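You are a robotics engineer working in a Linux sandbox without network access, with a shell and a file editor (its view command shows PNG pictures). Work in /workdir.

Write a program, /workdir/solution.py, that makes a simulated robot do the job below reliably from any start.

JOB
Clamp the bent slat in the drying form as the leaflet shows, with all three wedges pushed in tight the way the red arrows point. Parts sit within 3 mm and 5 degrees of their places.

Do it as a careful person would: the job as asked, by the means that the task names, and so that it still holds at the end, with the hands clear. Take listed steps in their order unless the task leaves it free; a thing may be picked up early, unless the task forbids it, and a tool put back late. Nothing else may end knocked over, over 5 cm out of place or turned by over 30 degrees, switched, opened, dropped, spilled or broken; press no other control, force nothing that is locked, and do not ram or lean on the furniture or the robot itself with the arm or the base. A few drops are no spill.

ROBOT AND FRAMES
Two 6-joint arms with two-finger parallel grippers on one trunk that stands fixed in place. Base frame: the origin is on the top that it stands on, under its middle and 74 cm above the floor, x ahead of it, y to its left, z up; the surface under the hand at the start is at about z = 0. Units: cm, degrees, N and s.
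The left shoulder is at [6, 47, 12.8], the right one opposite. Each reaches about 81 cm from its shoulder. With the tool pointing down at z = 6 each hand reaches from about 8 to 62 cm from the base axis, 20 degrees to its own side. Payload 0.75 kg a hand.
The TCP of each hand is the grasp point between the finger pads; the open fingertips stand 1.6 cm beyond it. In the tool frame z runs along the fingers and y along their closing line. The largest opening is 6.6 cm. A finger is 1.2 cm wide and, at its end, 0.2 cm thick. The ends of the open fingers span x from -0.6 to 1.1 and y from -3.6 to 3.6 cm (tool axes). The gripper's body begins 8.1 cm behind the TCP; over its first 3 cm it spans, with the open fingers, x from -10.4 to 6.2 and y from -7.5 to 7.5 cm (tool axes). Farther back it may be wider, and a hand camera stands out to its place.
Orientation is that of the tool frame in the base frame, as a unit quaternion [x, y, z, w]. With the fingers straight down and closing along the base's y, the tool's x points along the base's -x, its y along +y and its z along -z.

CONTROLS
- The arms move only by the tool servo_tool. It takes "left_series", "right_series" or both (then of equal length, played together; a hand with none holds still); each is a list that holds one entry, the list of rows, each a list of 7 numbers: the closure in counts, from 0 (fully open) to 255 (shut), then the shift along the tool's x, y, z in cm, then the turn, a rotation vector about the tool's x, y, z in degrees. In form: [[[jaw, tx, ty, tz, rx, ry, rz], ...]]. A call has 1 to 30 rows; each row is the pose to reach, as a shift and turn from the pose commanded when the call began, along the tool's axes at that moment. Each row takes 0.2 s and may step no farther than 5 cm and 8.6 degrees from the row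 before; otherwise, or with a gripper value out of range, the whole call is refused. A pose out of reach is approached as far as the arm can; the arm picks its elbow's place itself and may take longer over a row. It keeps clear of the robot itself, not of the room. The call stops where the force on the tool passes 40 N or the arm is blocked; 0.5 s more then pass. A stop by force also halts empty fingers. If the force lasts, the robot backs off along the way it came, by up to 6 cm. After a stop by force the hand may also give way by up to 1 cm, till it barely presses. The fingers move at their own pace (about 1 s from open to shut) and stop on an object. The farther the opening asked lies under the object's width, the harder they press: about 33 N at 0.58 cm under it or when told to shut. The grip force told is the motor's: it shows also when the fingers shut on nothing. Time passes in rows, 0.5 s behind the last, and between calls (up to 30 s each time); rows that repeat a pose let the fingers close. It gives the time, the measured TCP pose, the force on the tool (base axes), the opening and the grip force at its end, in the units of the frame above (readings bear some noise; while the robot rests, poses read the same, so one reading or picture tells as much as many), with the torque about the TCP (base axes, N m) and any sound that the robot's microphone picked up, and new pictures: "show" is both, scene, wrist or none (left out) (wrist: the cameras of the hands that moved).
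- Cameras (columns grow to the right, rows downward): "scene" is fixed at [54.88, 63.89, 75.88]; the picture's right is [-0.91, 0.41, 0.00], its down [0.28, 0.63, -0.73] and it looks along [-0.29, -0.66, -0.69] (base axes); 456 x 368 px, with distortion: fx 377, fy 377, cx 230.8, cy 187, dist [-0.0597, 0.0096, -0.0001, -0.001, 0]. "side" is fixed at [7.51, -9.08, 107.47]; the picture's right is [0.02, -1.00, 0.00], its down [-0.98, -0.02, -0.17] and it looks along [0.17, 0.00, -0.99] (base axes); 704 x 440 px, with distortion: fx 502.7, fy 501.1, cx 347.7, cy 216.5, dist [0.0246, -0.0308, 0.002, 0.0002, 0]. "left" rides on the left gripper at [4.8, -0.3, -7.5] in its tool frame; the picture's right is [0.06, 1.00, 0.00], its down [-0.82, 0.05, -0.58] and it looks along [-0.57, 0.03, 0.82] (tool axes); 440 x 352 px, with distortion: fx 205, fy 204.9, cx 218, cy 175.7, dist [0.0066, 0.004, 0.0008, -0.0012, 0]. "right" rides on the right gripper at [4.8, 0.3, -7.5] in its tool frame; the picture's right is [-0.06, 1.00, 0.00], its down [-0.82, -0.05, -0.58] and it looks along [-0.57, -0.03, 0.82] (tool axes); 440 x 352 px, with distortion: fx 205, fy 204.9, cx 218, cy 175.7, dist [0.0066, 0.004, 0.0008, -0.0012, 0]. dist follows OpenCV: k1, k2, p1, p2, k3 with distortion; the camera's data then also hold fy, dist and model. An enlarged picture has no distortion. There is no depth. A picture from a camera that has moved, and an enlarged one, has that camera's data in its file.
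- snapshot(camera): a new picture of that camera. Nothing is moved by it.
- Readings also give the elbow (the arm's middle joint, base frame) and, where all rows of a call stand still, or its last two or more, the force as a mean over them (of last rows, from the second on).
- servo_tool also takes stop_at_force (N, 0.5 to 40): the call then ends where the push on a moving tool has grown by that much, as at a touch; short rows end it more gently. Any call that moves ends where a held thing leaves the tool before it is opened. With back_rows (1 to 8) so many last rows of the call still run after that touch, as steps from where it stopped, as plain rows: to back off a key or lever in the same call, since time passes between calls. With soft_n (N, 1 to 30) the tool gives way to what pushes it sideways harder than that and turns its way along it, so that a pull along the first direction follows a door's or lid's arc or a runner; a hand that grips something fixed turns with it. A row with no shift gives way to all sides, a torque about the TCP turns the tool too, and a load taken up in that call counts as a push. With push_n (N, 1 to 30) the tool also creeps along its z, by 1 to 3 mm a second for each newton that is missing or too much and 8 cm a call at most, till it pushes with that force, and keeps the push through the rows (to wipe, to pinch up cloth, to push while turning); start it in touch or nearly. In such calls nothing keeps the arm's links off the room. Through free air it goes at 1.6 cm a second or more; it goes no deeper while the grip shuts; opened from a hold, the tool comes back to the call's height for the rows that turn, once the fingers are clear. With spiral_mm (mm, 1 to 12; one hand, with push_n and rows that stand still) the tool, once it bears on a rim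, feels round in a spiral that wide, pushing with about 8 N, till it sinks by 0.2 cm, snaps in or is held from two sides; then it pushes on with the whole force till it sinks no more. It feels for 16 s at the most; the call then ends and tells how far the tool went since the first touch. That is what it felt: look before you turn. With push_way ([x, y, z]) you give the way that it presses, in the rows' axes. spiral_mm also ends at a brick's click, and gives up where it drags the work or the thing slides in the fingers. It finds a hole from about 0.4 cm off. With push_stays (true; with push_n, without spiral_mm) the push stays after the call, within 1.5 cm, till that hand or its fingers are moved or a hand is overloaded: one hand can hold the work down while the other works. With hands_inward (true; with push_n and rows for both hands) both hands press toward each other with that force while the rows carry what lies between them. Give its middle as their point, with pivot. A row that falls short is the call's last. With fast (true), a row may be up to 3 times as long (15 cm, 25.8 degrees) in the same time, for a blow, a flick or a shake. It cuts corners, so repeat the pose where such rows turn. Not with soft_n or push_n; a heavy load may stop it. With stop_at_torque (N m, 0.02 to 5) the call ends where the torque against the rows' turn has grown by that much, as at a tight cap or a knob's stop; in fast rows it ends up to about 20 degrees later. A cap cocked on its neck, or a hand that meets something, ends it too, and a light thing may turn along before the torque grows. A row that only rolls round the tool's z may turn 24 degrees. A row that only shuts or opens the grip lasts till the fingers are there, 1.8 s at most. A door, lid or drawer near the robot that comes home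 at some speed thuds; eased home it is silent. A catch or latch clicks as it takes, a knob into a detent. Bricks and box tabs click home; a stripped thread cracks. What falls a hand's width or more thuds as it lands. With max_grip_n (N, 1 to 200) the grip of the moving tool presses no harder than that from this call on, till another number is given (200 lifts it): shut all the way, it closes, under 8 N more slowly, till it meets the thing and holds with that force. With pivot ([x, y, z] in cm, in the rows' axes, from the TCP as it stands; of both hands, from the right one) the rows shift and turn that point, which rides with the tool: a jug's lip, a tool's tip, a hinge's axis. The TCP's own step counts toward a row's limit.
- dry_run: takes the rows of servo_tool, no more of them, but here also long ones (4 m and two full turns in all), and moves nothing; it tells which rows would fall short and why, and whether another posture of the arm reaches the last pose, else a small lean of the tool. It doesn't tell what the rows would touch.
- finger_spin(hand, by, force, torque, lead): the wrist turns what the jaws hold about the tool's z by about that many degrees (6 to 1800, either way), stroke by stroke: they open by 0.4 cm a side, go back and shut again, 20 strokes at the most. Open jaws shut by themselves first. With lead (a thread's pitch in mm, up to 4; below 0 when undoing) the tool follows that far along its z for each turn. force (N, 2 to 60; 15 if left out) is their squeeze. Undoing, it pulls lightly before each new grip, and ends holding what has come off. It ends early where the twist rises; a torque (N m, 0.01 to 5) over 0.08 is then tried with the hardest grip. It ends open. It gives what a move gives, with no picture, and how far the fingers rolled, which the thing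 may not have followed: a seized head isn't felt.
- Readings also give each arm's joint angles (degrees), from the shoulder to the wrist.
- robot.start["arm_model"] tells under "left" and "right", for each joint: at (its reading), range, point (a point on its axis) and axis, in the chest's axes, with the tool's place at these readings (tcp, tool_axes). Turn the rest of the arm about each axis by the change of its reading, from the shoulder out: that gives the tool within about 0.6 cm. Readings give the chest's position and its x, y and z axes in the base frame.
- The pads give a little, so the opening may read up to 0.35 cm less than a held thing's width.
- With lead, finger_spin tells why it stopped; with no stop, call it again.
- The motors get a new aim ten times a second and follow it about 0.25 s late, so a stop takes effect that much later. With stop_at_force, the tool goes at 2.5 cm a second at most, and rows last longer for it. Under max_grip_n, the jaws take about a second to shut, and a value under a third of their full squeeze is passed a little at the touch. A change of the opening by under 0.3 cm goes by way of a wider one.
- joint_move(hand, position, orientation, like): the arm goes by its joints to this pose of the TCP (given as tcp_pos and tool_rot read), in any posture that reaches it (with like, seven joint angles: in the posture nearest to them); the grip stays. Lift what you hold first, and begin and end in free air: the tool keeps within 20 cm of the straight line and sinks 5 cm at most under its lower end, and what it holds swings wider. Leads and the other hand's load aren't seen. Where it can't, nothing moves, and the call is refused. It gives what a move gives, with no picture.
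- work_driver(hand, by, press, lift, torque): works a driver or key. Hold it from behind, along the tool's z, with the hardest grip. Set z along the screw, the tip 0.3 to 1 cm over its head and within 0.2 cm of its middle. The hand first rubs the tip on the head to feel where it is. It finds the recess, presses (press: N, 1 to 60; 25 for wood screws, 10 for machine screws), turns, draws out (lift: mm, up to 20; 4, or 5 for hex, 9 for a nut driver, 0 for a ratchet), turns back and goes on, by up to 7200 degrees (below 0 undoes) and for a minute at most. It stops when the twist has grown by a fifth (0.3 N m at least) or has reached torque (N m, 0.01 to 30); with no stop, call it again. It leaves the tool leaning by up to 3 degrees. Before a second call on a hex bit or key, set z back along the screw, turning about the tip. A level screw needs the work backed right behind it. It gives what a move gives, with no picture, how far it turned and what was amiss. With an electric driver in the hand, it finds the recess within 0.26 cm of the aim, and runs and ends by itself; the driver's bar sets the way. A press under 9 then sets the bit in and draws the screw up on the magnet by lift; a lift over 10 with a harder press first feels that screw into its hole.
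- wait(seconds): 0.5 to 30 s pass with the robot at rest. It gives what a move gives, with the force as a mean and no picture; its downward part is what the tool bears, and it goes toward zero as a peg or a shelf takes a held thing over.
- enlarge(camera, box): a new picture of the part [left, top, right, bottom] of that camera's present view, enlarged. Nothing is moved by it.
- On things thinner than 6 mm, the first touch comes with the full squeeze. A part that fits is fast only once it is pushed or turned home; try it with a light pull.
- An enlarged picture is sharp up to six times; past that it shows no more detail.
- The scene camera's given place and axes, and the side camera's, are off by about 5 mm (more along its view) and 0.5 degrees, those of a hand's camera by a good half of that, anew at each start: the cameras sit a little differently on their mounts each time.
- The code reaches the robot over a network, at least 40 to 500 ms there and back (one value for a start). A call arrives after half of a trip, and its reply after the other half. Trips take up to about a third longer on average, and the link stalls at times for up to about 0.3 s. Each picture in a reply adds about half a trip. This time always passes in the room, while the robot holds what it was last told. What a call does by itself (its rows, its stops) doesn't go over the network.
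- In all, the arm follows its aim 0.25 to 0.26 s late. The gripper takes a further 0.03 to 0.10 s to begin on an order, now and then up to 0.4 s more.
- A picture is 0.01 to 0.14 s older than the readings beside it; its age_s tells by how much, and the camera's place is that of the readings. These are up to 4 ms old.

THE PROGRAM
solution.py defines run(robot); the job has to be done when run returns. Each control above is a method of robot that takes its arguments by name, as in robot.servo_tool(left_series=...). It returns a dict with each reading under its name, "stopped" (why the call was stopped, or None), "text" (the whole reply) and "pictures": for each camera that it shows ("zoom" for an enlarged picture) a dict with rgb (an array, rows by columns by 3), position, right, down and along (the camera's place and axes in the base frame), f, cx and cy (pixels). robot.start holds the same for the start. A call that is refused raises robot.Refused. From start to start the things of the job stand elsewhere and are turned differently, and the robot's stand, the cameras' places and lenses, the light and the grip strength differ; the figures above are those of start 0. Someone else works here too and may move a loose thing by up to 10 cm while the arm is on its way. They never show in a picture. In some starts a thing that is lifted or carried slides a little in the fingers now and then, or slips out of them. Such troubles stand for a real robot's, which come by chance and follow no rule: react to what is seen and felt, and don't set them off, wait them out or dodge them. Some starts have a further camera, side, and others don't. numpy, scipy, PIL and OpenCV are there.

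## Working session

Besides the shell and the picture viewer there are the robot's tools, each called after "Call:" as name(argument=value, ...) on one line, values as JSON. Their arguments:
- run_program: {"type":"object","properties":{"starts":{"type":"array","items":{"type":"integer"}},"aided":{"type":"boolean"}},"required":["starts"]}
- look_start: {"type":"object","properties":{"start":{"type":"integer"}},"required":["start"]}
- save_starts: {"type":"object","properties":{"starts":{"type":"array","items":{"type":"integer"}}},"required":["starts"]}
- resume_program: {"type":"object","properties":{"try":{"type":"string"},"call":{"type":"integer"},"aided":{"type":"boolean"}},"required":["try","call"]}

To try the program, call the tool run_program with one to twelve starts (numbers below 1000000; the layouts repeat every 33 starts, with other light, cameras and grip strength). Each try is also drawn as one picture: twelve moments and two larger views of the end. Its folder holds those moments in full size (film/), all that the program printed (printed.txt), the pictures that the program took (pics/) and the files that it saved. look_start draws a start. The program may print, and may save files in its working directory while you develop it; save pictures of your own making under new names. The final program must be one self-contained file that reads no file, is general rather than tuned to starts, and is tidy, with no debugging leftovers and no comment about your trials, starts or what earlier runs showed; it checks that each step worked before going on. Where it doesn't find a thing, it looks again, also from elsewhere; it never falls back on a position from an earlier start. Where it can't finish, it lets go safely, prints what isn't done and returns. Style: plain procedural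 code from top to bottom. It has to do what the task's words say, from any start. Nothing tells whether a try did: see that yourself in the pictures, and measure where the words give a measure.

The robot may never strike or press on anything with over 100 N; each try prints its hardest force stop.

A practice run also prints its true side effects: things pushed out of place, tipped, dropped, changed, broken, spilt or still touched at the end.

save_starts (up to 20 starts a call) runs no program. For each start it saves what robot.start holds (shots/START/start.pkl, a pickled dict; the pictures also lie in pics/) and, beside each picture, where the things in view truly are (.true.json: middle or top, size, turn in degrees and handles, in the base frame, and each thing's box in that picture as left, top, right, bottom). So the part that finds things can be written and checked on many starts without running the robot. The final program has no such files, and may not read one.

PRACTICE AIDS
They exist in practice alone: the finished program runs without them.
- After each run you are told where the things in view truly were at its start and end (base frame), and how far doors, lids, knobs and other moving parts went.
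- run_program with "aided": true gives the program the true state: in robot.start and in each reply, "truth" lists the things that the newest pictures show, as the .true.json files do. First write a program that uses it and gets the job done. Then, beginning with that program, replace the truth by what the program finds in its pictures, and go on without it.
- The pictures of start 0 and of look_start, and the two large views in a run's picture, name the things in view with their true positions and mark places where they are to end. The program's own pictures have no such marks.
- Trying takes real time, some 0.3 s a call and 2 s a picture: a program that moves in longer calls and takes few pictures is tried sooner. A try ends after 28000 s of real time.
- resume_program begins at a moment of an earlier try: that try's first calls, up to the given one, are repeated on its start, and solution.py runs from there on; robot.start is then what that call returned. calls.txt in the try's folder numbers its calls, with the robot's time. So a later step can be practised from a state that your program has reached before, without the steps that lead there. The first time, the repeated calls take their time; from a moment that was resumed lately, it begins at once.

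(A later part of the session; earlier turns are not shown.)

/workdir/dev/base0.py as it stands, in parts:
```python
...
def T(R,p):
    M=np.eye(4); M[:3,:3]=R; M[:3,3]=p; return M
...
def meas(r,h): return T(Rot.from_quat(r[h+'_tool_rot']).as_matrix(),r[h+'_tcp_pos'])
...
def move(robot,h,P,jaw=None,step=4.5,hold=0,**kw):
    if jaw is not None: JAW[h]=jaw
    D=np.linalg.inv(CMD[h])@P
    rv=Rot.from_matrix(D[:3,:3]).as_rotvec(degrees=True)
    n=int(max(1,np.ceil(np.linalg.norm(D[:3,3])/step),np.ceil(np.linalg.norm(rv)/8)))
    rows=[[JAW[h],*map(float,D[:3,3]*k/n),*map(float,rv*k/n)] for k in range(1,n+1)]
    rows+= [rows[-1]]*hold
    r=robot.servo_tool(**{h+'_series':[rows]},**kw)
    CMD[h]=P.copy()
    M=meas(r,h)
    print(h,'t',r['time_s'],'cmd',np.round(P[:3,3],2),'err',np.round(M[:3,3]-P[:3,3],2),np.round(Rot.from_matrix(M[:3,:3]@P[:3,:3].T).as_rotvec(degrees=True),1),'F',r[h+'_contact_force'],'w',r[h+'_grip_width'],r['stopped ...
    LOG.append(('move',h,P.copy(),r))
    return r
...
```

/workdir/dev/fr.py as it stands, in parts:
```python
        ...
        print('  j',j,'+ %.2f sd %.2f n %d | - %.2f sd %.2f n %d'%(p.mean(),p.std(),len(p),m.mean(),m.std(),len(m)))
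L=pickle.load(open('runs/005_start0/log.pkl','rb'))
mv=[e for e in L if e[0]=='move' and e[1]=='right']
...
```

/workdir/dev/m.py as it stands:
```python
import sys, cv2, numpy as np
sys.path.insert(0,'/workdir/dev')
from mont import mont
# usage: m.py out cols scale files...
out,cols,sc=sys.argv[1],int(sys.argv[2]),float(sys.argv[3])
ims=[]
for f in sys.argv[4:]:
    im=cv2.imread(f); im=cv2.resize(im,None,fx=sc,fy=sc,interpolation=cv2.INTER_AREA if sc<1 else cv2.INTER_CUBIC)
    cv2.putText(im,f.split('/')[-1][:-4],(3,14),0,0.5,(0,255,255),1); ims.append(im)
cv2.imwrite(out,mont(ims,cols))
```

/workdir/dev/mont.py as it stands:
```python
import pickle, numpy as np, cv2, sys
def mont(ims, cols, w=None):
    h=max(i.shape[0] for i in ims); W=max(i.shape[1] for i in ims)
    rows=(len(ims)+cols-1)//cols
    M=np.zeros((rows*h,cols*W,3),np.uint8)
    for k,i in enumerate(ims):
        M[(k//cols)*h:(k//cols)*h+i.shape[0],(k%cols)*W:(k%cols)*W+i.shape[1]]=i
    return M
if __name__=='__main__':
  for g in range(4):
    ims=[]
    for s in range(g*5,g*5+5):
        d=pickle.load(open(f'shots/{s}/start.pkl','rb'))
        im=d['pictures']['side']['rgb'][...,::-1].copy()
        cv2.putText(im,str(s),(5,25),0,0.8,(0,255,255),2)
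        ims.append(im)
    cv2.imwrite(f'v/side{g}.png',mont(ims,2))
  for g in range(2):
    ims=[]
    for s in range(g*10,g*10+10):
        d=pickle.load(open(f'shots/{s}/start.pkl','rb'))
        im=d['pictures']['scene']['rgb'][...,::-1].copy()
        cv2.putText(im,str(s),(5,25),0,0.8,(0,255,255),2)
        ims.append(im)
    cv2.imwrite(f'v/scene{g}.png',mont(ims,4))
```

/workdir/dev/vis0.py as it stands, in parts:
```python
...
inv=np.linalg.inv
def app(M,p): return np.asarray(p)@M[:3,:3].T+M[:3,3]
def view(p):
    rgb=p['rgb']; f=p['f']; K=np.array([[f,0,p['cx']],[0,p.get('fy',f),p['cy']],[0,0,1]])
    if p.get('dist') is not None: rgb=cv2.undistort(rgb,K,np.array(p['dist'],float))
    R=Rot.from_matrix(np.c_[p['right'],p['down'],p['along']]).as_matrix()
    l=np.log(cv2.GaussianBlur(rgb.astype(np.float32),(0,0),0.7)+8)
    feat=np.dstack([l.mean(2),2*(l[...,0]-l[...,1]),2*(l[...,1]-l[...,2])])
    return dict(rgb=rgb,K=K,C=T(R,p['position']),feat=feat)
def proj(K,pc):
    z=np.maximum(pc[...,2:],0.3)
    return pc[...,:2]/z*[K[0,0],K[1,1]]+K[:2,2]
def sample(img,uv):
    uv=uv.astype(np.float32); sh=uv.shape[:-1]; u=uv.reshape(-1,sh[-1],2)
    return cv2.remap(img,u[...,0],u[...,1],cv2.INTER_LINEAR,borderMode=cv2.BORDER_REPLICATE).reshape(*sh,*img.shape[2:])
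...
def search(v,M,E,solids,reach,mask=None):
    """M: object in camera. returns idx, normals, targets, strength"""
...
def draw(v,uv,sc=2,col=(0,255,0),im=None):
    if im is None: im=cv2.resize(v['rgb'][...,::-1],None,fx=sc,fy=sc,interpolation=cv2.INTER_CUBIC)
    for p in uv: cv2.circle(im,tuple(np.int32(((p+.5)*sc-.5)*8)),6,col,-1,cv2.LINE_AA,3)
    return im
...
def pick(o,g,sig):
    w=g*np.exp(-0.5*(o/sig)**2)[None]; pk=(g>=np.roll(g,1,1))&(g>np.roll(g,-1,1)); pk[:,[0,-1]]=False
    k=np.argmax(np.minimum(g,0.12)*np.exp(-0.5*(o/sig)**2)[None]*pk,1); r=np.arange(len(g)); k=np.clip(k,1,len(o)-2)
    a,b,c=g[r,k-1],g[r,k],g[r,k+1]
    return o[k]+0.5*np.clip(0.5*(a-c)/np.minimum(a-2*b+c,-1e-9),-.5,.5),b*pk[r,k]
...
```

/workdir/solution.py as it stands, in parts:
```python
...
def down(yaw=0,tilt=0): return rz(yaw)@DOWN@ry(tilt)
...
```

Call:
run_program(starts=[0], aided=true)

```text
start 0: the program ran to its end; ended at 37 s after 24 calls; force stops 0; side effects: none; picture: runs/006_start0/film.png
truly, at the start (base frame, cm): bent slat middle [18.2, 4.5, 2.6], turned 92.0 degrees; curved clamping block middle [41.2, 29.2, 1.5], turned 21.0 degrees; bench dog middle [45.4, -16.2, 3.8], turned 171.0 degrees; wedge middle [18.1, -33.1, 2.1], turned -138.0 degrees; bench dog middle [28.2, -32.7, 3.8], turned 45.0 degrees; wedge middle [42.7, -34.1, 2.1], turned 153.0 degrees; bench dog middle [47.3, -11.7, 3.8], turned 113.0 degrees; wedge middle [47.4, 3.3, 2.1], turned -85.0 degrees; dog stand middle [35.0, -25.0, 1.3], turned -90.0 degrees; leaflet middle [61.4, -4.6, 13.3], turned -88.0 degrees
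truly, at the end (base frame, cm): bent slat middle [18.2, 4.5, 2.6], turned 92.0 degrees; curved clamping block middle [41.2, 29.2, 1.5], turned 21.0 degrees; bench dog middle [45.4, -16.2, 3.8], turned 171.0 degrees; wedge middle [18.1, -33.1, 2.1], turned -138.0 degrees; bench dog middle [28.2, -32.7, 3.8], turned 45.0 degrees; wedge middle [42.7, -34.1, 2.1], turned 153.0 degrees; bench dog middle [47.3, -11.7, 3.8], turned 113.0 degrees; wedge middle [47.4, 3.3, 2.1], turned -85.0 degrees; leaflet middle [61.4, -4.6, 13.3], turned -88.0 degrees; wide splat middle [31.2, 64.7, 1.0], turned -1.0 degrees; narrow slat middle [22.5, 64.7, 1.0], turned 2.0 degrees; dog stand middle [35.0, -25.0, 1.3], turned -90.0 degrees; narrow slat middle [39.7, 64.7, 1.0], turned -3.0 degrees; round peg middle [47.0, 64.0, 2.3], turned -90.0 degrees
```

```bash
cd /workdir; cat runs/006_start0/out.txt | cut -c1-130 | head -7; cat > dev/hand.py <<'EOF'
import sys; sys.path.insert(0,'dev')
from vis0 import *
from mont import mont
L=pickle.load(open('runs/006_start0/log.pkl','rb')); ims=[]; k=0
for e in L:
    if e[0]=='move': P=meas(e[3],e[1])
    if e[0]=='zoom' and e[1]=='side':
        k+=1
        if k not in(1,4,5,6): continue
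        v=view(e[3]['pictures']['zoom']); big=k%2==1; sc=20 if big else 40
        a=np.arange(-12*20,12*20)/sc; z=np.arange(-26*20 if big else -14*40,3*sc)/sc; A,Z=np.meshgrid(a,z)
        pts=np.dstack([0*A,A,Z]) if k<5 else np.dstack([A,0*A,Z])
        im=sample(v['rgb'],proj(v['K'],app(inv(v['C'])@P,pts)))[...,::-1]
        im=np.uint8(255*(im/255.)**0.5).copy(); st=2 if big else 1
        for g in range(-26,13,st):
            cv2.line(im,(int((g-a[0])*sc),0),(int((g-a[0])*sc),900),(0,200,255) if g else (0,0,255),1); cv2.putText(im,str(g),(int((g-a[0])*sc)+1,12),0,.4,(0,255,0))
            cv2.line(im,(0,int((g-z[0])*sc)),(900,int((g-z[0])*sc)),(0,200,255) if g else (0,0,255),1); cv2.putText(im,str(g),(0,int((g-z[0])*sc)),0,.4,(0,255,0))
        ims.append(im)
cv2.imwrite('v/a.png',mont(ims,4))
EOF
python3 dev/hand.py; ls runs/006_start0/pics/*zoom.png | tail -4
```

```text
left t 2.1 cmd [30. 30. 25.] err [ 0.22 -0.09 -0.13] [-0.4 -0.1  0.3] F [4.1, -2.7, 2.2] w 6.6 None
right t 4.9 cmd [ 30. -15.  25.] err [ 0.07 -0.1   0.24] [-0.3 -0.5 -0.2] F [0.5, 1.2, 3.3] w 6.58 None
right t 6.8 cmd [30. -5. 30.] err [ 0.07 -5.35 -2.35] [-22.4  19.3  -4.9] F [1.5, 0.3, 1.2] w 6.58 None
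right t 10.2 cmd [30. -5. 30.] err [ 0.01 -5.39 -2.52] [-22.8  19.1  -5. ] F [0.2, 0.7, 1.5] w 0.02 None
right t 15.0 cmd [30. -5. 30.] err [-0.05 -5.33 -2.51] [-22.5  19.4  -4.9] F [-0.6, 1.4, 0.2] w 6.55 None
right t 19.2 cmd [30. -5. 30.] err [-0.05 -5.35 -2.66] [-22.8  19.4  -4.9] F [-0.4, -1.0, 1.0] w 6.55 None
right t 23.1 cmd [30. -5. 30.] err [-0.03 -5.37 -2.67] [-22.6  19.5  -4.9] F [0.2, 0.1, 1.0] w 6.55 None
runs/006_start0/pics/023_zoom.png
runs/006_start0/pics/025_zoom.png
runs/006_start0/pics/028_zoom.png
runs/006_start0/pics/029_zoom.png
```

View /workdir/v/a.png

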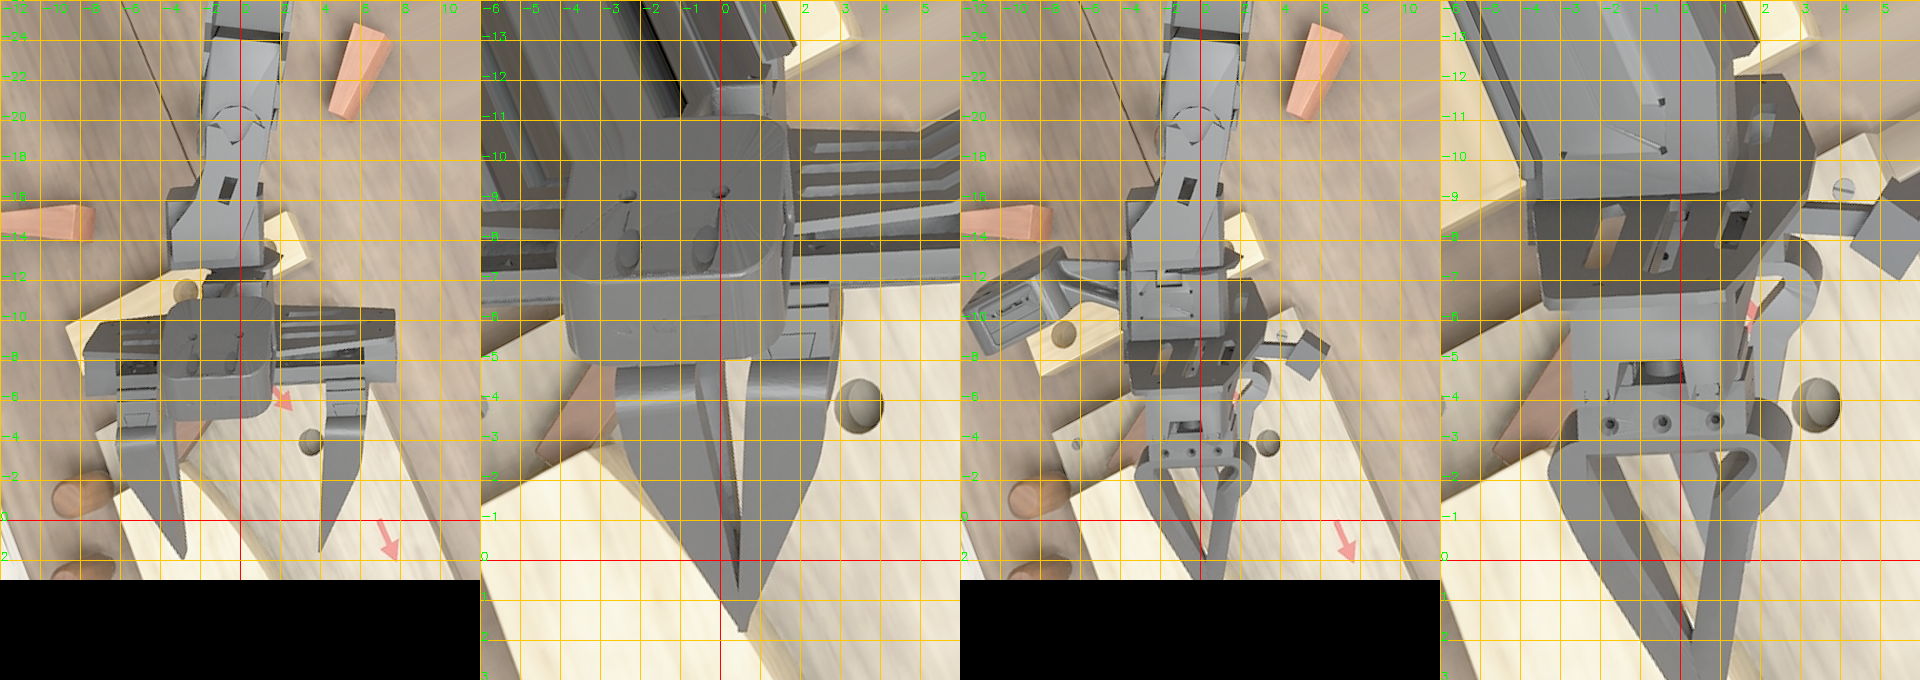

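```bash
cd /workdir; P=runs/006_start0/pics; python3 dev/m.py v/a.png 4 1 $P/023_zoom.png $P/025_zoom.png $P/028_zoom.png $P/029_zoom.png
```

```text
(no output)
```

View /workdir/v/a.png

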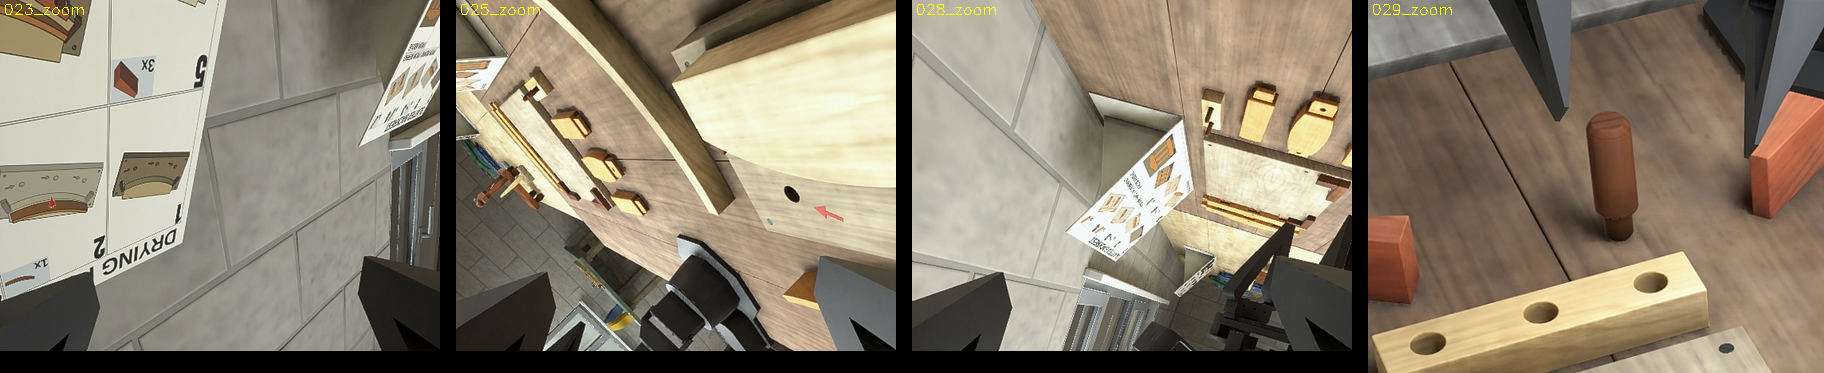

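```bash
cd /workdir
cat > dev/fing.py <<'EOF'
import sys; sys.path.insert(0,'dev')
from vis0 import *
from mont import mont
V=[]
for s in range(20):
    d=pickle.load(open(f'shots/{s}/start.pkl','rb'))
    for h in('left','right'):
        v=view(d['pictures'][h]); V.append(dict(v=v,M=inv(v['C'])@meas(d,h),w=d[h+'_grip_width'],cam=(s,h)))
L=pickle.load(open('runs/005_start0/log.pkl','rb'))
for e in L[:16]:
    if e[0]=='move': r=e[3]; h=e[1]
    if e[0]=='move' and r.get('pictures'): v=view(r['pictures'][h]); M=inv(v['C'])@meas(r,h)
    elif e[0]=='zoom': v=view(e[3]['pictures']['zoom'])
    else: continue
    if r[h+'_grip_width']>1: V.append(dict(v=v,M=M,w=r[h+'_grip_width'],cam=(0,h)))
g=dict(xa=.6,xb=-.6,zt=1.6,y0=0.05,th=.15,ix=-.4,iy=.07,ox=.35,oy=.5)
def wire(g,w):
    rows=[]
    for s in(1,-1):
        A=np.array([g['xa'],s*(w/2+g['y0']),g['zt']]); B=np.array([g['xb'],s*(w/2+g['y0']),g['zt']]); A2=A+[0,s*g['th'],0]
        for a,b,n in[(A,B,8),(B,B+3*np.array([g['ix'],s*g['iy'],-1]),12),(A2,A2+2.5*np.array([g['ox'],s*g['oy'],-1]),12)]:
            for k in (np.arange(n)+1)/(n+1): rows.append([*(a+(b-a)*k),*((b-a)/np.linalg.norm(b-a)),.6,0,-.8,.6,0,-.8])
    return np.array(rows)
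cams=sorted({w['cam'] for w in V}); X={c:np.zeros(3) for c in cams}; names=list(g)
for it,reach in enumerate((14,12,10,8,6,4,3,3,2,2,2)):
    n=len(names)+3*len(cams); H=np.zeros((n,n)); b=np.zeros(n); allr=[]
    for w in V:
        E=wire(g,w['w']); M=T(np.eye(3),-X[w['cam']])@w['M']; v=w['v']
        i,uv,nn,o,gr=search(v,M,E,[],reach*(2 if v['K'][0,0]>300 else 1)); off,s=pick(o,gr*0.5,reach*1.0); tgt=(uv*nn).sum(1)+off
        f=lambda M,P:(proj(v['K'],app(M,P))*nn).sum(1)-tgt
        r=f(M,E[i,:3]); J=np.zeros((len(i),n))
        for k,nm in enumerate(names): g2=dict(g); g2[nm]+=1e-3; J[:,k]=(f(M,wire(g2,w['w'])[i,:3])-r)/1e-3
        c=len(names)+3*cams.index(w['cam'])
        for k in range(3): J[:,c+k]=(f(T(np.eye(3),-np.eye(3)[k]*1e-3)@M,E[i,:3])-r)/1e-3
        ww=np.clip(s/.05,0,1)/(1+(r/(.4*reach))**2); H+=J.T@(J*ww[:,None]); b+=J.T@(ww*r); allr+=list(r); w['uv']=uv
    pr=np.r_[np.full(len(names),30.),np.full(3*len(cams),1/.25**2)]; x0=np.r_[np.zeros(len(names)),np.concatenate([X[c] for c in cams])]
    x=-np.linalg.solve(H+np.diag(pr),b+pr*x0)
    for k,nm in enumerate(names): g[nm]+=x[k]
    for k,c in enumerate(cams): X[c]=X[c]+x[len(names)+3*k:][:3]
print(np.median(np.abs(allr)),{k:round(float(v),3) for k,v in g.items()})
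A=np.array(list(X.values())); print(A.mean(0),A.std(0),abs(A).max(0)); print([(c,X[c]) for c in cams if c[0] in(0,8)])
cv2.imwrite('v/a.png',mont([draw(w['v'],w['uv'],1) for w in [V[0],V[37],V[-5],V[-1]]],4))
EOF
python3 dev/fing.py
```

```text
0.19580380618572235 {'xa': 0.86, 'xb': -0.115, 'zt': 1.526, 'y0': -0.011, 'th': 0.149, 'ix': -0.357, 'iy': 0.098, 'ox': 0.204, 'oy': 0.425}
[0. 0. 0.] [0.17 0.15 0.38] [0.34 0.36 1.07]
[((0, 'left'), array([0.21, 0.13, 0.45])), ((0, 'right'), array([-0.27,  0.1 , -0.02])), ((8, 'left'), array([ 0.33, -0.02, -0.21])), ((8, 'right'), array([ 0.09, -0.05,  0.05]))]
```

View /workdir/v/a.png

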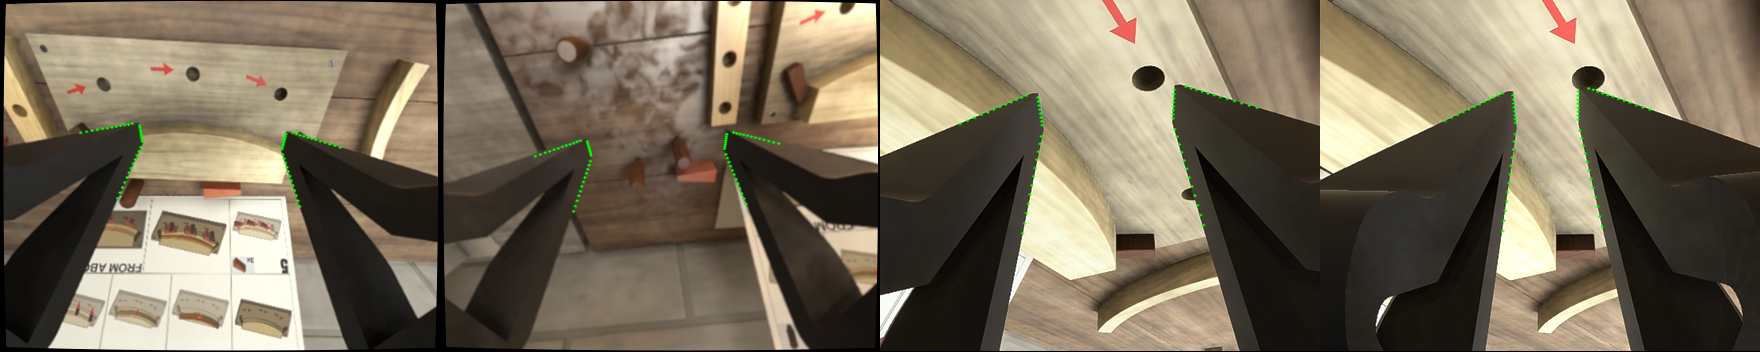

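```bash
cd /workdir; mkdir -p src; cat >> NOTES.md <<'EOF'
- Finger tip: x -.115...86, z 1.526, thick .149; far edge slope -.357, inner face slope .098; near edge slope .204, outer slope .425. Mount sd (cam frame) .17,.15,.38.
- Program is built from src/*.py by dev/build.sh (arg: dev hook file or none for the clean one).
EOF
cat > src/10_geometry.py <<'EOF'
"""Clamps the bent slat in the drying form, in the leaflet's order: slat, curved block, three dogs, three wedges.

The hand cameras find the form, which also serves to calibrate both arms, and then the loose parts. Each part is
measured before it is gripped, again in the hand, and once more in its place. Poses are 4 x 4 matrices in the true
base frame; units are cm, degrees and N.
"""
import itertools

import cv2
import numpy as np
from numpy.linalg import inv, norm
from scipy.ndimage import gaussian_filter1d
from scipy.spatial.transform import Rotation


class Trouble(Exception):
    """A step can't be finished; the text says what is amiss."""


# ---------------------------------------------------------------- poses

def rot_x(angle):
    c, s = np.cos(np.radians(angle)), np.sin(np.radians(angle))
    return np.array([[1, 0, 0], [0, c, -s], [0, s, c]])


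def rot_y(angle):
    c, s = np.cos(np.radians(angle)), np.sin(np.radians(angle))
    return np.array([[c, 0, s], [0, 1, 0], [-s, 0, c]])


def rot_z(angle):
    c, s = np.cos(np.radians(angle)), np.sin(np.radians(angle))
    return np.array([[c, -s, 0], [s, c, 0], [0, 0, 1]])


def rot_vec(vector):
    return cv2.Rodrigues(np.radians(np.array(vector, float)))[0]


def pose(rotation=np.eye(3), position=(0, 0, 0)):
    matrix = np.eye(4)
    matrix[:3, :3], matrix[:3, 3] = rotation, position
    return matrix


def shift(*vector):
    return pose(position=np.ravel(vector))


def twist(six):
    return pose(rot_vec(six[3:6]), six[:3])


def untwist(matrix):
    return np.r_[matrix[:3, 3], Rotation.from_matrix(matrix[:3, :3]).as_rotvec(degrees=True)]


def apply(matrix, points):
    return np.asarray(points, float) @ matrix[:3, :3].T + matrix[:3, 3]


def unit(vectors):
    return vectors / (norm(vectors, axis=-1, keepdims=True) + 1e-12)


def bearing(vector):
    return np.degrees(np.arctan2(vector[1], vector[0]))


def wrap(angle):
    return (angle + 180) % 360 - 180


def pointing_down(yaw, tilt=0.0):
    """Tool axes with the camera looking towards yaw; a positive tilt makes it look more steeply down."""
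    return rot_z(yaw) @ rot_y(180 + tilt)


# ---------------------------------------------------------------- shapes
# A solid is an upright prism: (outline counter-clockwise, bottom, top).
# A row of edges is: point, direction, and the normals of the two faces that meet there.
# A row of skin is: point, normal, area.

BOARD_TOP = 2.75
ARC_CENTRE = 30.6
ARC_HALF_ANGLE = 27.05
SLAT_RADII, SLAT_HEIGHT = (30.0, 31.2), 5.2
BLOCK_RADII, BLOCK_HEIGHT = (31.2, 33.2), 3.0
STATIONS = (18.0, 0.0, -18.0)
HOLES = np.array([[-3.81, 11.41], [-5.66, 0.25], [-3.98, -10.93]])
DOG_RADIUS, DOG_LENGTH, PIN_LENGTH = 1.2, 7.6, 2.3
DOG_PROFILE = [(0, 0), (0.55, 0), (0.73, 0.3), (0.73, PIN_LENGTH), (DOG_RADIUS, PIN_LENGTH), (DOG_RADIUS, 7.1),
               (0.8, DOG_LENGTH), (0, DOG_LENGTH)]
WEDGE_OUTLINE, WEDGE_HEIGHT = np.array([[-3.2, -1.2], [3.2, -1.2], [3.2, -0.2], [-3.2, 1.2]]), 4.2
SHEET_HALF_WIDTH, SHEET_LENGTH, SHEET_LEAN, LEAFLET_DEPTH = 21.0, 29.7, 27.0, 19.3


def rectangle(x0, x1, y0, y1):
    return np.array([[x0, y0], [x1, y0], [x1, y1], [x0, y1]], float)


def circle(centre, radius, corners=12):
    angles = np.linspace(0, 2 * np.pi, corners, endpoint=False)
    return np.array(centre) + radius * np.c_[np.cos(angles), np.sin(angles)]


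def arc(centre_x, radius, half_angle, pieces=18):
    angles = np.radians(np.linspace(-half_angle, half_angle, pieces + 1))
    return np.c_[centre_x - radius * np.cos(angles), -radius * np.sin(angles)]


def station_frame(angle, radius, height=0.0):
    """A frame on the form's arc, with x along the red arrows and y away from the former."""
    return shift(ARC_CENTRE, 0, height) @ pose(rot_z(90 - angle)) @ shift(0, radius, 0)


def prism_edges(outline, bottom, top, spacing=0.5):
    """Edges of a prism; with no bottom, those of a mark drawn at the height top."""
    sides = np.roll(outline, -1, 0) - outline
    along = np.c_[unit(sides), np.zeros(len(sides))]
    out = along @ rot_z(90)
    rows = []
    for k, side in enumerate(sides):
        count = max(1, round(norm(side) / spacing))
        for point in outline[k] + np.outer((np.arange(count) + 0.5) / count, side):
            rows.append([*point, top, *along[k], 0, 0, 1, *(out[k] if bottom is not None else (0, 0, -1))])
            if bottom is not None:
                rows.append([*point, bottom, *along[k], 0, 0, -1, *out[k]])
        if bottom is not None and along[k] @ along[k - 1] < 0.9:
            for z in np.arange(bottom + spacing / 2, top, spacing):
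                rows.append([*outline[k], z, 0, 0, 1, *out[k - 1], *out[k]])
    return np.array(rows)


def face_skin(corners, spacing):
    """Skin of a four-sided face whose corners run counter-clockwise as seen from outside."""
    a, b, c, d = np.array(corners, float)
    wide, high = max(1, round(norm(b - a + c - d) / 2 / spacing)), max(1, round(norm(d - a) / spacing))
    area = np.cross(c - a, d - b) / 2
    return [[*((a + (b - a) * u) * (1 - v) + (d + (c - d) * u) * v), *unit(area), norm(area) / wide / high]
            for u in (np.arange(wide) + 0.5) / wide for v in (np.arange(high) + 0.5) / high]


def prism_shape(outline, height, spacing, edge_spacing):
    """A loose part that is a prism; its outline pairs off from both ends into four-sided pieces."""
    low = np.c_[outline, np.full(len(outline), -height / 2)]
    high = low * [1, 1, -1]
    skin = []
    for k in range(len(outline)):
        skin += face_skin([low[k - 1], low[k], high[k], high[k - 1]], spacing)
    for k in range(len(outline) // 2 - 1):
        skin += face_skin(high[[k, k + 1, -k - 2, -k - 1]], spacing)
        skin += face_skin(low[[-k - 1, -k - 2, k + 1, k]], spacing)
    return {"solids": [(outline, -height / 2, height / 2)], "skin": np.array(skin),
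            "edges": prism_edges(outline, -height / 2, height / 2, edge_spacing)}


def band_shape(radii, height):
    """The slat or the block; its origin lies in the middle of the wood, with x towards the arc's centre."""
    middle = np.mean(radii)
    outline = np.r_[arc(middle, radii[1], ARC_HALF_ANGLE), arc(middle, radii[0], ARC_HALF_ANGLE)[::-1]]
    return prism_shape(outline, height, 1.3, 0.5)


def dog_shape():
    """The dog, with its origin in its middle and z towards its head."""
    profile = np.array([[r, 0, z - DOG_LENGTH / 2] for r, z in DOG_PROFILE])
    normals = unit(np.diff(profile, axis=0)) @ rot_y(-90)
    edges, skin = [], []
    for k, (a, b) in enumerate(zip(profile, profile[1:])):
        for angle in range(0, 360, 15):
            here, before, after = rot_z(angle), rot_z(angle - 7.5), rot_z(angle + 7.5)
            if k:
                edges.append(np.r_[here @ a, here[:, 1], here @ normals[k - 1], here @ normals[k]])
            for part in np.arange(0.15, abs(b[2] - a[2]), 0.3) / norm(b - a):
                edges.append(np.r_[here @ (a + (b - a) * part), here @ unit(b - a),
                                   before @ normals[k], after @ normals[k]])
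        for angle in range(0, 360, 36):
            here, after = rot_z(angle), rot_z(angle + 36)
            skin += face_skin([here @ a, after @ a, after @ b, here @ b], 0.9)
    shoulder = PIN_LENGTH - DOG_LENGTH / 2
    return {"edges": np.array(edges), "skin": np.array(skin),
            "solids": [(circle((0, 0), DOG_RADIUS - 0.02), shoulder, DOG_LENGTH / 2 - 0.5),
                       (circle((0, 0), 0.78), shoulder, DOG_LENGTH / 2),
                       (circle((0, 0), 0.7, 8), 0.2 - DOG_LENGTH / 2, shoulder)]}


def form_shape():
    """The form, with its origin on the table under the board's middle and x from the holes to the former."""
    solids = [(rectangle(-8.98, 8.98, -18, 18), 0, BOARD_TOP),
              (np.r_[arc(ARC_CENTRE - 0.03, 30.0, 26.98), [[8.23, -13.61], [8.23, 13.61]]], BOARD_TOP, 6.0)]
    for side in (1, -1):
        stop = np.c_[rectangle(*sorted((0, side * 1.5)), 28.65, 33.2), np.zeros(4)]
        solids.append((apply(station_frame(side * 27.58, 0), stop)[:, :2], BOARD_TOP, 4.8))
    marks = [circle(hole, 0.805) for hole in HOLES]
    marks += [circle(screw, 0.41, 6) for screw in itertools.product((7.57, -7.57), (16.615, -16.615))]
    arrow = [[-4.79, 0.2], [-4.79, -0.2], [-3.21, -0.2], [-3.21, -0.69], [-2.02, 0], [-3.21, 0.69], [-3.21, 0.2]]
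    marks += [apply(station_frame(angle, 36.66), np.c_[arrow, np.zeros(7)])[:, :2] for angle in STATIONS]
    edges = [prism_edges(*solid, 0.6) for solid in solids] + [prism_edges(mark, None, BOARD_TOP) for mark in marks]
    return {"solids": solids, "edges": np.vstack(edges)}


def leaflet_shape():
    """The leaflet's easel, with its origin in the middle of the front foot, x to the back, y up and z along it."""
    up = rot_z(-SHEET_LEAN)[:, 1]
    facing = rot_z(-SHEET_LEAN) @ [-1, 0, 0]
    skin = []
    for inset, weight in ((0.45, 1), (-0.45, -1)):
        spots = [(inset, z) for z in np.linspace(-19, 19, 14)]
        spots += [(rise, side * (SHEET_HALF_WIDTH - inset)) for rise in range(2, 24, 3) for side in (1, -1)]
        skin += [[*(up * rise + [0, 0, z]), *facing, weight] for rise, z in spots]
    outline = np.array([[0, 0], [LEAFLET_DEPTH, 0], up[:2] * SHEET_LENGTH])
    return {"solids": [(outline, -SHEET_HALF_WIDTH, SHEET_HALF_WIDTH)], "skin": np.array(skin)}


SHAPES = {
    "form": form_shape(),
    "leaflet": leaflet_shape(),
    "slat": band_shape(SLAT_RADII, SLAT_HEIGHT),
    "block": band_shape(BLOCK_RADII, BLOCK_HEIGHT),
    "dog": dog_shape(),
    "wedge": prism_shape(WEDGE_OUTLINE, WEDGE_HEIGHT, 0.9, 0.3),
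    "stand": prism_shape(rectangle(-8.5, 8.5, -1.8, 1.8), 2.6, 1.3, 0.5),
}


def cross_2d(a, b):
    return a[..., 0] * b[..., 1] - a[..., 1] * b[..., 0]


def first_hit(thing, origin, rays):
    """How far along each ray, in lengths of that ray, the thing is met."""
    local = inv(thing["pose"])
    origin, rays = apply(local, origin), rays @ local[:3, :3].T + 1e-9
    nearest = np.full(len(rays), np.inf)
    for outline, bottom, top in SHAPES[thing["kind"]]["solids"]:
        sides, corners = np.roll(outline, -1, 0) - outline, outline - origin[:2]
        across = cross_2d(rays[:, None], sides) + 1e-12
        far, along = cross_2d(corners, sides) / across, cross_2d(corners, rays[:, None]) / across
        crossing, z = (along >= 0) & (along < 1), origin[2] + far * rays[:, 2:]
        nearest = np.minimum(nearest, np.where(crossing & (far > 0) & (z > bottom) & (z < top), far, np.inf).min(1))
        for level in (bottom, top):
            reach = (level - origin[2]) / rays[:, 2]
            inside = (crossing & (far > reach[:, None])).sum(1) % 2 == 1
            nearest = np.where(inside & (reach > 0), np.minimum(nearest, reach), nearest)
    return nearest


def distance_to(thing, points, within=7.0):
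    """Signed distance of points from a thing, told up to about the distance within."""
    points = apply(inv(thing["pose"]), points)
    nearest = np.full(len(points), within)
    for outline, bottom, top in SHAPES[thing["kind"]]["solids"]:
        near = ((points > np.r_[outline.min(0), bottom] - within) & (points < np.r_[outline.max(0), top] + within)).all(1)
        if near.any():
            sides, offsets = np.roll(outline, -1, 0) - outline, points[near, None, :2] - outline
            along = np.clip((offsets * sides).sum(2) / (sides * sides).sum(1), 0, 1)
            flat = norm(offsets - along[..., None] * sides, axis=2).min(1)
            spans = (offsets[..., 1] >= 0) != (offsets[..., 1] >= sides[:, 1])
            inside = (spans & (cross_2d(sides, offsets) * sides[:, 1] > 0)).sum(1) % 2 == 1
            flat, high = np.where(inside, -flat, flat), np.maximum(bottom - points[near, 2], points[near, 2] - top)
            gap = np.hypot(np.maximum(flat, 0), np.maximum(high, 0)) + np.minimum(np.maximum(flat, high), 0)
            nearest[near] = np.minimum(nearest[near], gap)
    return nearest
EOF
cat > src/20_arm.py <<'EOF'


# ---------------------------------------------------------------- the arms and their calibration
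# Joints: heading, shoulder, elbow, forearm roll, wrist pitch, tool spin.
# The calibration holds the form's x, y, z and yaw, then for each arm six joint offsets and its camera's mount error.

SHOULDER = {"left": np.array([6, 47, 12.8]), "right": np.array([6, -47, 12.8])}
UPPER_ARM, FOREARM, HAND_LENGTH, ELBOW_BEND = 30.6, 30.0, 20.0, 11.25
JOINT_LOW, JOINT_HIGH = np.array([-150, -98, 31, -110, 18, -166]), np.array([150, 67, 168, 110, 121, 166])
HALF_PLAY = np.array([0.11, 0.5, 0.33, 0.1, 0.15, 0.15])
OFFSETS = {"left": slice(4, 10), "right": slice(16, 22)}
MOUNT = {"left": slice(10, 16), "right": slice(22, 28)}
CALIBRATION_SPREAD = np.array([20, 20, 0.15, 30] + 2 * [1.0, 0.5, 0.5, 2.5, 2.5, 2.5, 0.2, 0.2, 0.4, 0.25, 0.25, 0.25])
OTHER = {"left": "right", "right": "left"}
FULL_OPENING = 6.6
FINGERTIP = np.array([0.37, 0, 1.53])
CAMERA = np.array([4.8, 0, -7.5])

WORLD = {}


def elbow_of(hand, joints):
    return SHOULDER[hand] + rot_z(joints[0]) @ rot_y(joints[1] + ELBOW_BEND)[:, 2] * UPPER_ARM


def forward(hand, joints):
    forearm = rot_z(joints[0]) @ rot_y(joints[1] + joints[2])
    axes = forearm @ rot_z(joints[3]) @ rot_y(joints[4]) @ rot_z(joints[5])
    return pose(axes, elbow_of(hand, joints) + forearm[:, 2] * FOREARM + axes[:, 2] * HAND_LENGTH)


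def inverse(hand, tool):
    """Joint angles for a tool pose; out of reach, the elbow comes out straight."""
    wrist = tool[:3, 3] - HAND_LENGTH * tool[:3, 2] - SHOULDER[hand]
    out, far = np.hypot(*wrist[:2]), norm(wrist)
    upper = np.arctan2(out, wrist[2]) - np.arccos(min(1, (UPPER_ARM ** 2 + far ** 2 - FOREARM ** 2) / (2 * UPPER_ARM * far)))
    fore = np.degrees(np.arctan2(out - UPPER_ARM * np.sin(upper), wrist[2] - UPPER_ARM * np.cos(upper)))
    upper, heading = np.degrees(upper) - ELBOW_BEND, bearing(wrist)
    rest = (rot_z(heading) @ rot_y(fore)).T @ tool[:3, :3]
    return np.array([heading, upper, fore - upper, bearing(rest[:, 2]), np.degrees(np.arccos(np.clip(rest[2, 2], -1, 1))),
                     bearing([-rest[2, 0], rest[2, 1]])])


def joint_margin(hand, tool):
    """Degrees left to the nearest joint limit; below zero where the pose is out of reach."""
    joints = inverse(hand, tool) - WORLD["calibration"][OFFSETS[hand]]
    return min((joints - JOINT_LOW).min(), (JOINT_HIGH - joints).min())


def correction(hand, joints, calibration):
    """Turns a pose as read at these joint angles into the true one."""
    return forward(hand, joints + calibration[OFFSETS[hand]]) @ inv(forward(hand, joints))


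def read_pose(hand, reply):
    return pose(Rotation.from_quat(reply[hand + "_tool_rot"]).as_matrix(), reply[hand + "_tcp_pos"])


def tool_pose(hand):
    read = read_pose(hand, WORLD["reply"])
    return correction(hand, inverse(hand, read), WORLD["calibration"]) @ read


def opening(hand):
    return WORLD["reply"][hand + "_grip_width"]


def form_pose(calibration=None):
    calibration = WORLD["calibration"] if calibration is None else calibration
    return pose(rot_z(calibration[3]), calibration[:3])


def obstacles(skip=()):
    """The form and all things known, but for those held or named."""
    skip = [*skip, *WORLD["held"].values()]
    things = [{"kind": "form", "pose": form_pose()}] if WORLD["form_found"] else []
    return things + [thing for thing in WORLD["things"] if not any(thing is other for other in skip)]


# ---------------------------------------------------------------- clearance

def finger_section(z, width):
    """Least and greatest x, then inner and outer y, of a finger at a height z of the tool frame."""
    back = min(FINGERTIP[2] - z, 5.0)
    return -0.12 - 0.5 * back, 0.86 + 0.3 * back, width / 2 + 0.07 * back, width / 2 + 0.15 + 0.47 * back


def finger_points(width):
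    points = []
    for z in (FINGERTIP[2], 1.0, 0.4, -0.3, -1.2, -2.3, -3.5, -5.2):
        x0, x1, inner, outer = finger_section(z, width)
        points += [[x, side * y, z] for x in np.linspace(x0, x1, 3 if z > 0 else 4)
                   for y in (inner, outer) for side in (1, -1)]
    return np.array(points)


BODY_BALLS = np.array(
    [[x, y, z, 1.2] for x in (-2.4, -0.5, 1.4) for y in np.linspace(-6.5, 6.5, 8) for z in (-8.3, -10.3)]
    + [[x, y, z, 1.3] for x, z in ((-9.3, -9.3), (-7, -10.5), (-7.5, -12.5), (-5, -11.5)) for y in (-1.3, 1.3)]
    + [[5, 0, -8.3, 1.4], [3.5, 0, -8.6, 1.0]] + [[0, 0, z, 4.0] for z in (-14, -17, -20)])


def arm_balls(hand, tool, width):
    """The fingers, hand and forearm as rows of centre and radius."""
    elbow, wrist = elbow_of(hand, inverse(hand, tool)), apply(tool, [0, 0, -HAND_LENGTH])
    fingers = apply(tool, finger_points(width))
    return np.r_[np.c_[fingers, np.zeros(len(fingers))], np.c_[apply(tool, BODY_BALLS[:, :3]), BODY_BALLS[:, 3]],
                 np.c_[np.linspace(elbow, wrist, 6)[:-1], np.full(5, 4.0)]]


def room_distance(points):
    """Distance from the table, the wall behind the leaflet, the arms' feet and the trunk."""
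    gaps = [points[:, 2], WORLD["wall"] - points[:, 0]]
    posts = [(0, 0, 5.8, 9.0), (-2, 0, 4.5, 80.0)]
    posts += [(6, y, radius, top) for y in (47, -47) for radius, top in ((10.3, 2.0), (6.8, 16.0))]
    for x, y, radius, top in posts:
        gaps.append(np.maximum(np.hypot(points[:, 0] - x, points[:, 1] - y) - radius, points[:, 2] - top))
    return np.min(gaps, axis=0)


def balls_clearance(balls, things):
    gaps = np.min([room_distance(balls[:, :3])] + [distance_to(thing, balls[:, :3]) for thing in things], axis=0)
    return (gaps - balls[:, 3]).min()


def arms_apart(hand, tool, other_tool):
    """Gap between the two arms, with each hand taken as a few large balls."""
    spots = np.array([[0, 0, -2, 4], [0, 4, -7, 4.5], [0, -4, -7, 4.5], [-7, 0, -11, 4.5], [2, 0, -9, 4.5], [0, 0, -15, 4.5]])
    both = []
    for side, placed in ((hand, tool), (OTHER[hand], other_tool)):
        forearm = np.linspace(elbow_of(side, inverse(side, placed)), apply(placed, [0, 0, -HAND_LENGTH]), 6)
        both.append(np.r_[np.c_[apply(placed, spots[:, :3]), spots[:, 3]], np.c_[forearm, np.full(6, 4.5)]])
    return (norm(both[0][:, None, :3] - both[1][:, :3], axis=2) - both[0][:, 3:] - both[1][:, 3]).min()


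def clearance(hand, tool, width):
    """Least gap around the arm, and what it holds, at a pose on its way."""
    balls = arm_balls(hand, tool, width)
    held = WORLD["held"].get(hand)
    if held:
        points = apply(tool @ held["in_hand"], SHAPES[held["kind"]]["edges"][::3, :3])
        balls = np.r_[balls, np.c_[points, np.zeros(len(points))]]
    return min(balls_clearance(balls, obstacles()), arms_apart(hand, tool, tool_pose(OTHER[hand])))


# ---------------------------------------------------------------- motion

def limited_rows(start, goals):
    """Goals with poses put in between wherever one row would step too far."""
    rows = []
    for goal in goals:
        step = untwist(inv(start) @ goal)
        count = int(max(norm(step[:3]) / 4.8, norm(step[3:]) / 8.2)) + 1
        rows += [start @ twist(step * (k + 1) / count) for k in range(count)]
        start = goal
    return rows


def send(hand, goals, **options):
    """Plays commanded poses and keeps track of where the command stands afterwards."""
    arm = WORLD["arms"][hand]
    goals, jaw = limited_rows(arm["command"], goals), int(round(255 * (1 - arm["jaw"] / FULL_OPENING)))
    while goals:
        rows = [untwist(inv(arm["command"]) @ goal) for goal in goals[:30]]
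        count = next((k for k, row in enumerate(rows) if norm(row[3:]) > 160), len(rows))
        series = [[[jaw, *map(float, row)] for row in rows[:count]]]
        reply = WORLD["reply"] = WORLD["robot"].servo_tool(**{hand + "_series": series}, **options)
        read, played, goals = read_pose(hand, reply), [arm["command"]] + goals[:count], goals[count:]
        arm["command"] = played[-1].copy()
        if reply["stopped"]:
            arm["command"] = min(played, key=lambda goal: norm(untwist(inv(goal) @ read) * [1, 1, 1, 0.3, 0.3, 0.3])).copy()
            goals = []
        if reply["stopped"] or "push_n" in options:
            arm["command"][:3, 3] = forward(hand, inverse(hand, read) + arm["bias"])[:3, 3]
        miss = untwist(inv(arm["command"]) @ read)
        if norm(miss[:3]) > 4 or norm(miss[3:]) > 6:
            arm["command"] = forward(hand, inverse(hand, read) + arm["bias"])
    return reply


def drive(hand, path, **options):
    """Moves through true poses, leading each joint by the play that friction gives it."""
    arm = WORLD["arms"][hand]
    start = joints = inverse(hand, read_pose(hand, WORLD["reply"]))
    lead = np.clip((inverse(hand, arm["command"]) - joints - arm["bias"]) / HALF_PLAY, -1, 1)
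    goals = []
    for tool in path:
        wanted = inverse(hand, tool) - WORLD["calibration"][OFFSETS[hand]]
        lead, joints = np.clip(lead + (wanted - joints) / 0.12, -1, 1), wanted
        goals.append(forward(hand, joints + arm["bias"] + lead * HALF_PLAY))
    reply = send(hand, goals, **options)
    if not reply["stopped"] and not options:
        reached = inverse(hand, read_pose(hand, reply))
        lag = inverse(hand, arm["command"]) - reached
        moved = (abs(lead) == 1) & (abs(reached - start) > 0.15) & (abs(joints - start) < 12)
        bias = np.where(moved, lag - lead * HALF_PLAY, np.clip(arm["bias"], lag - HALF_PLAY, lag + HALF_PLAY))
        arm["bias"] = np.clip(bias, -2.5, 2.5)
    return reply


def eased(length):
    """Shares of a way for each row, slow at both ends; length is the number of rows at full speed."""
    count = int(1.4 * length) + 2
    t = np.arange(1, count + 1) / count
    return t * t * (3 - 2 * t)


def straight(start, goal, step):
    way = untwist(inv(start) @ goal)
    return [start @ twist(way * share) for share in eased(max(norm(way[:3]) / step, norm(way[3:]) / 6))]


def move(hand, goal, step=2.0, **options):
    return drive(hand, straight(tool_pose(hand), goal, step), **options)


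def settle(hand, goal, tolerance=0.1, point=FINGERTIP, tries=6):
    """Corrects in free air till a point of the tool is within tolerance sideways; gives the miss that is left."""
    for attempt in range(tries + 1):
        miss = apply(goal, point) - apply(tool_pose(hand), point)
        size = norm(miss * [1, 1, 0.5])
        if size < tolerance or attempt == tries:
            return size
        drive(hand, [goal])


def set_jaw(hand, width):
    arm = WORLD["arms"][hand]
    arm["jaw"] = float(np.clip(width, 0, FULL_OPENING))
    return send(hand, [arm["command"]] * 3)


def way_state(hand, tool):
    """Wrist centre, yaw (unwound as the tool's spin joint has it) and tilt: the terms in which ways are laid."""
    level = tool[:3, :3] @ pointing_down(0).T
    yaw = bearing([level[0, 0] + level[1, 1], level[1, 0] - level[0, 1]])
    joints = inverse(hand, tool)
    yaw = joints[0] - joints[5] + wrap(yaw - joints[0] + joints[5])
    tilt = Rotation.from_matrix(pointing_down(yaw).T @ tool[:3, :3]).as_rotvec(degrees=True)
    return np.r_[apply(tool, [0, 0, -HAND_LENGTH]), yaw, tilt[:2]]


def way_pose(state):
    axes = pointing_down(state[3]) @ rot_vec([*state[4:], 0])
    return pose(axes, state[:3] + HAND_LENGTH * axes[:, 2])


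def raised(hand, state, height):
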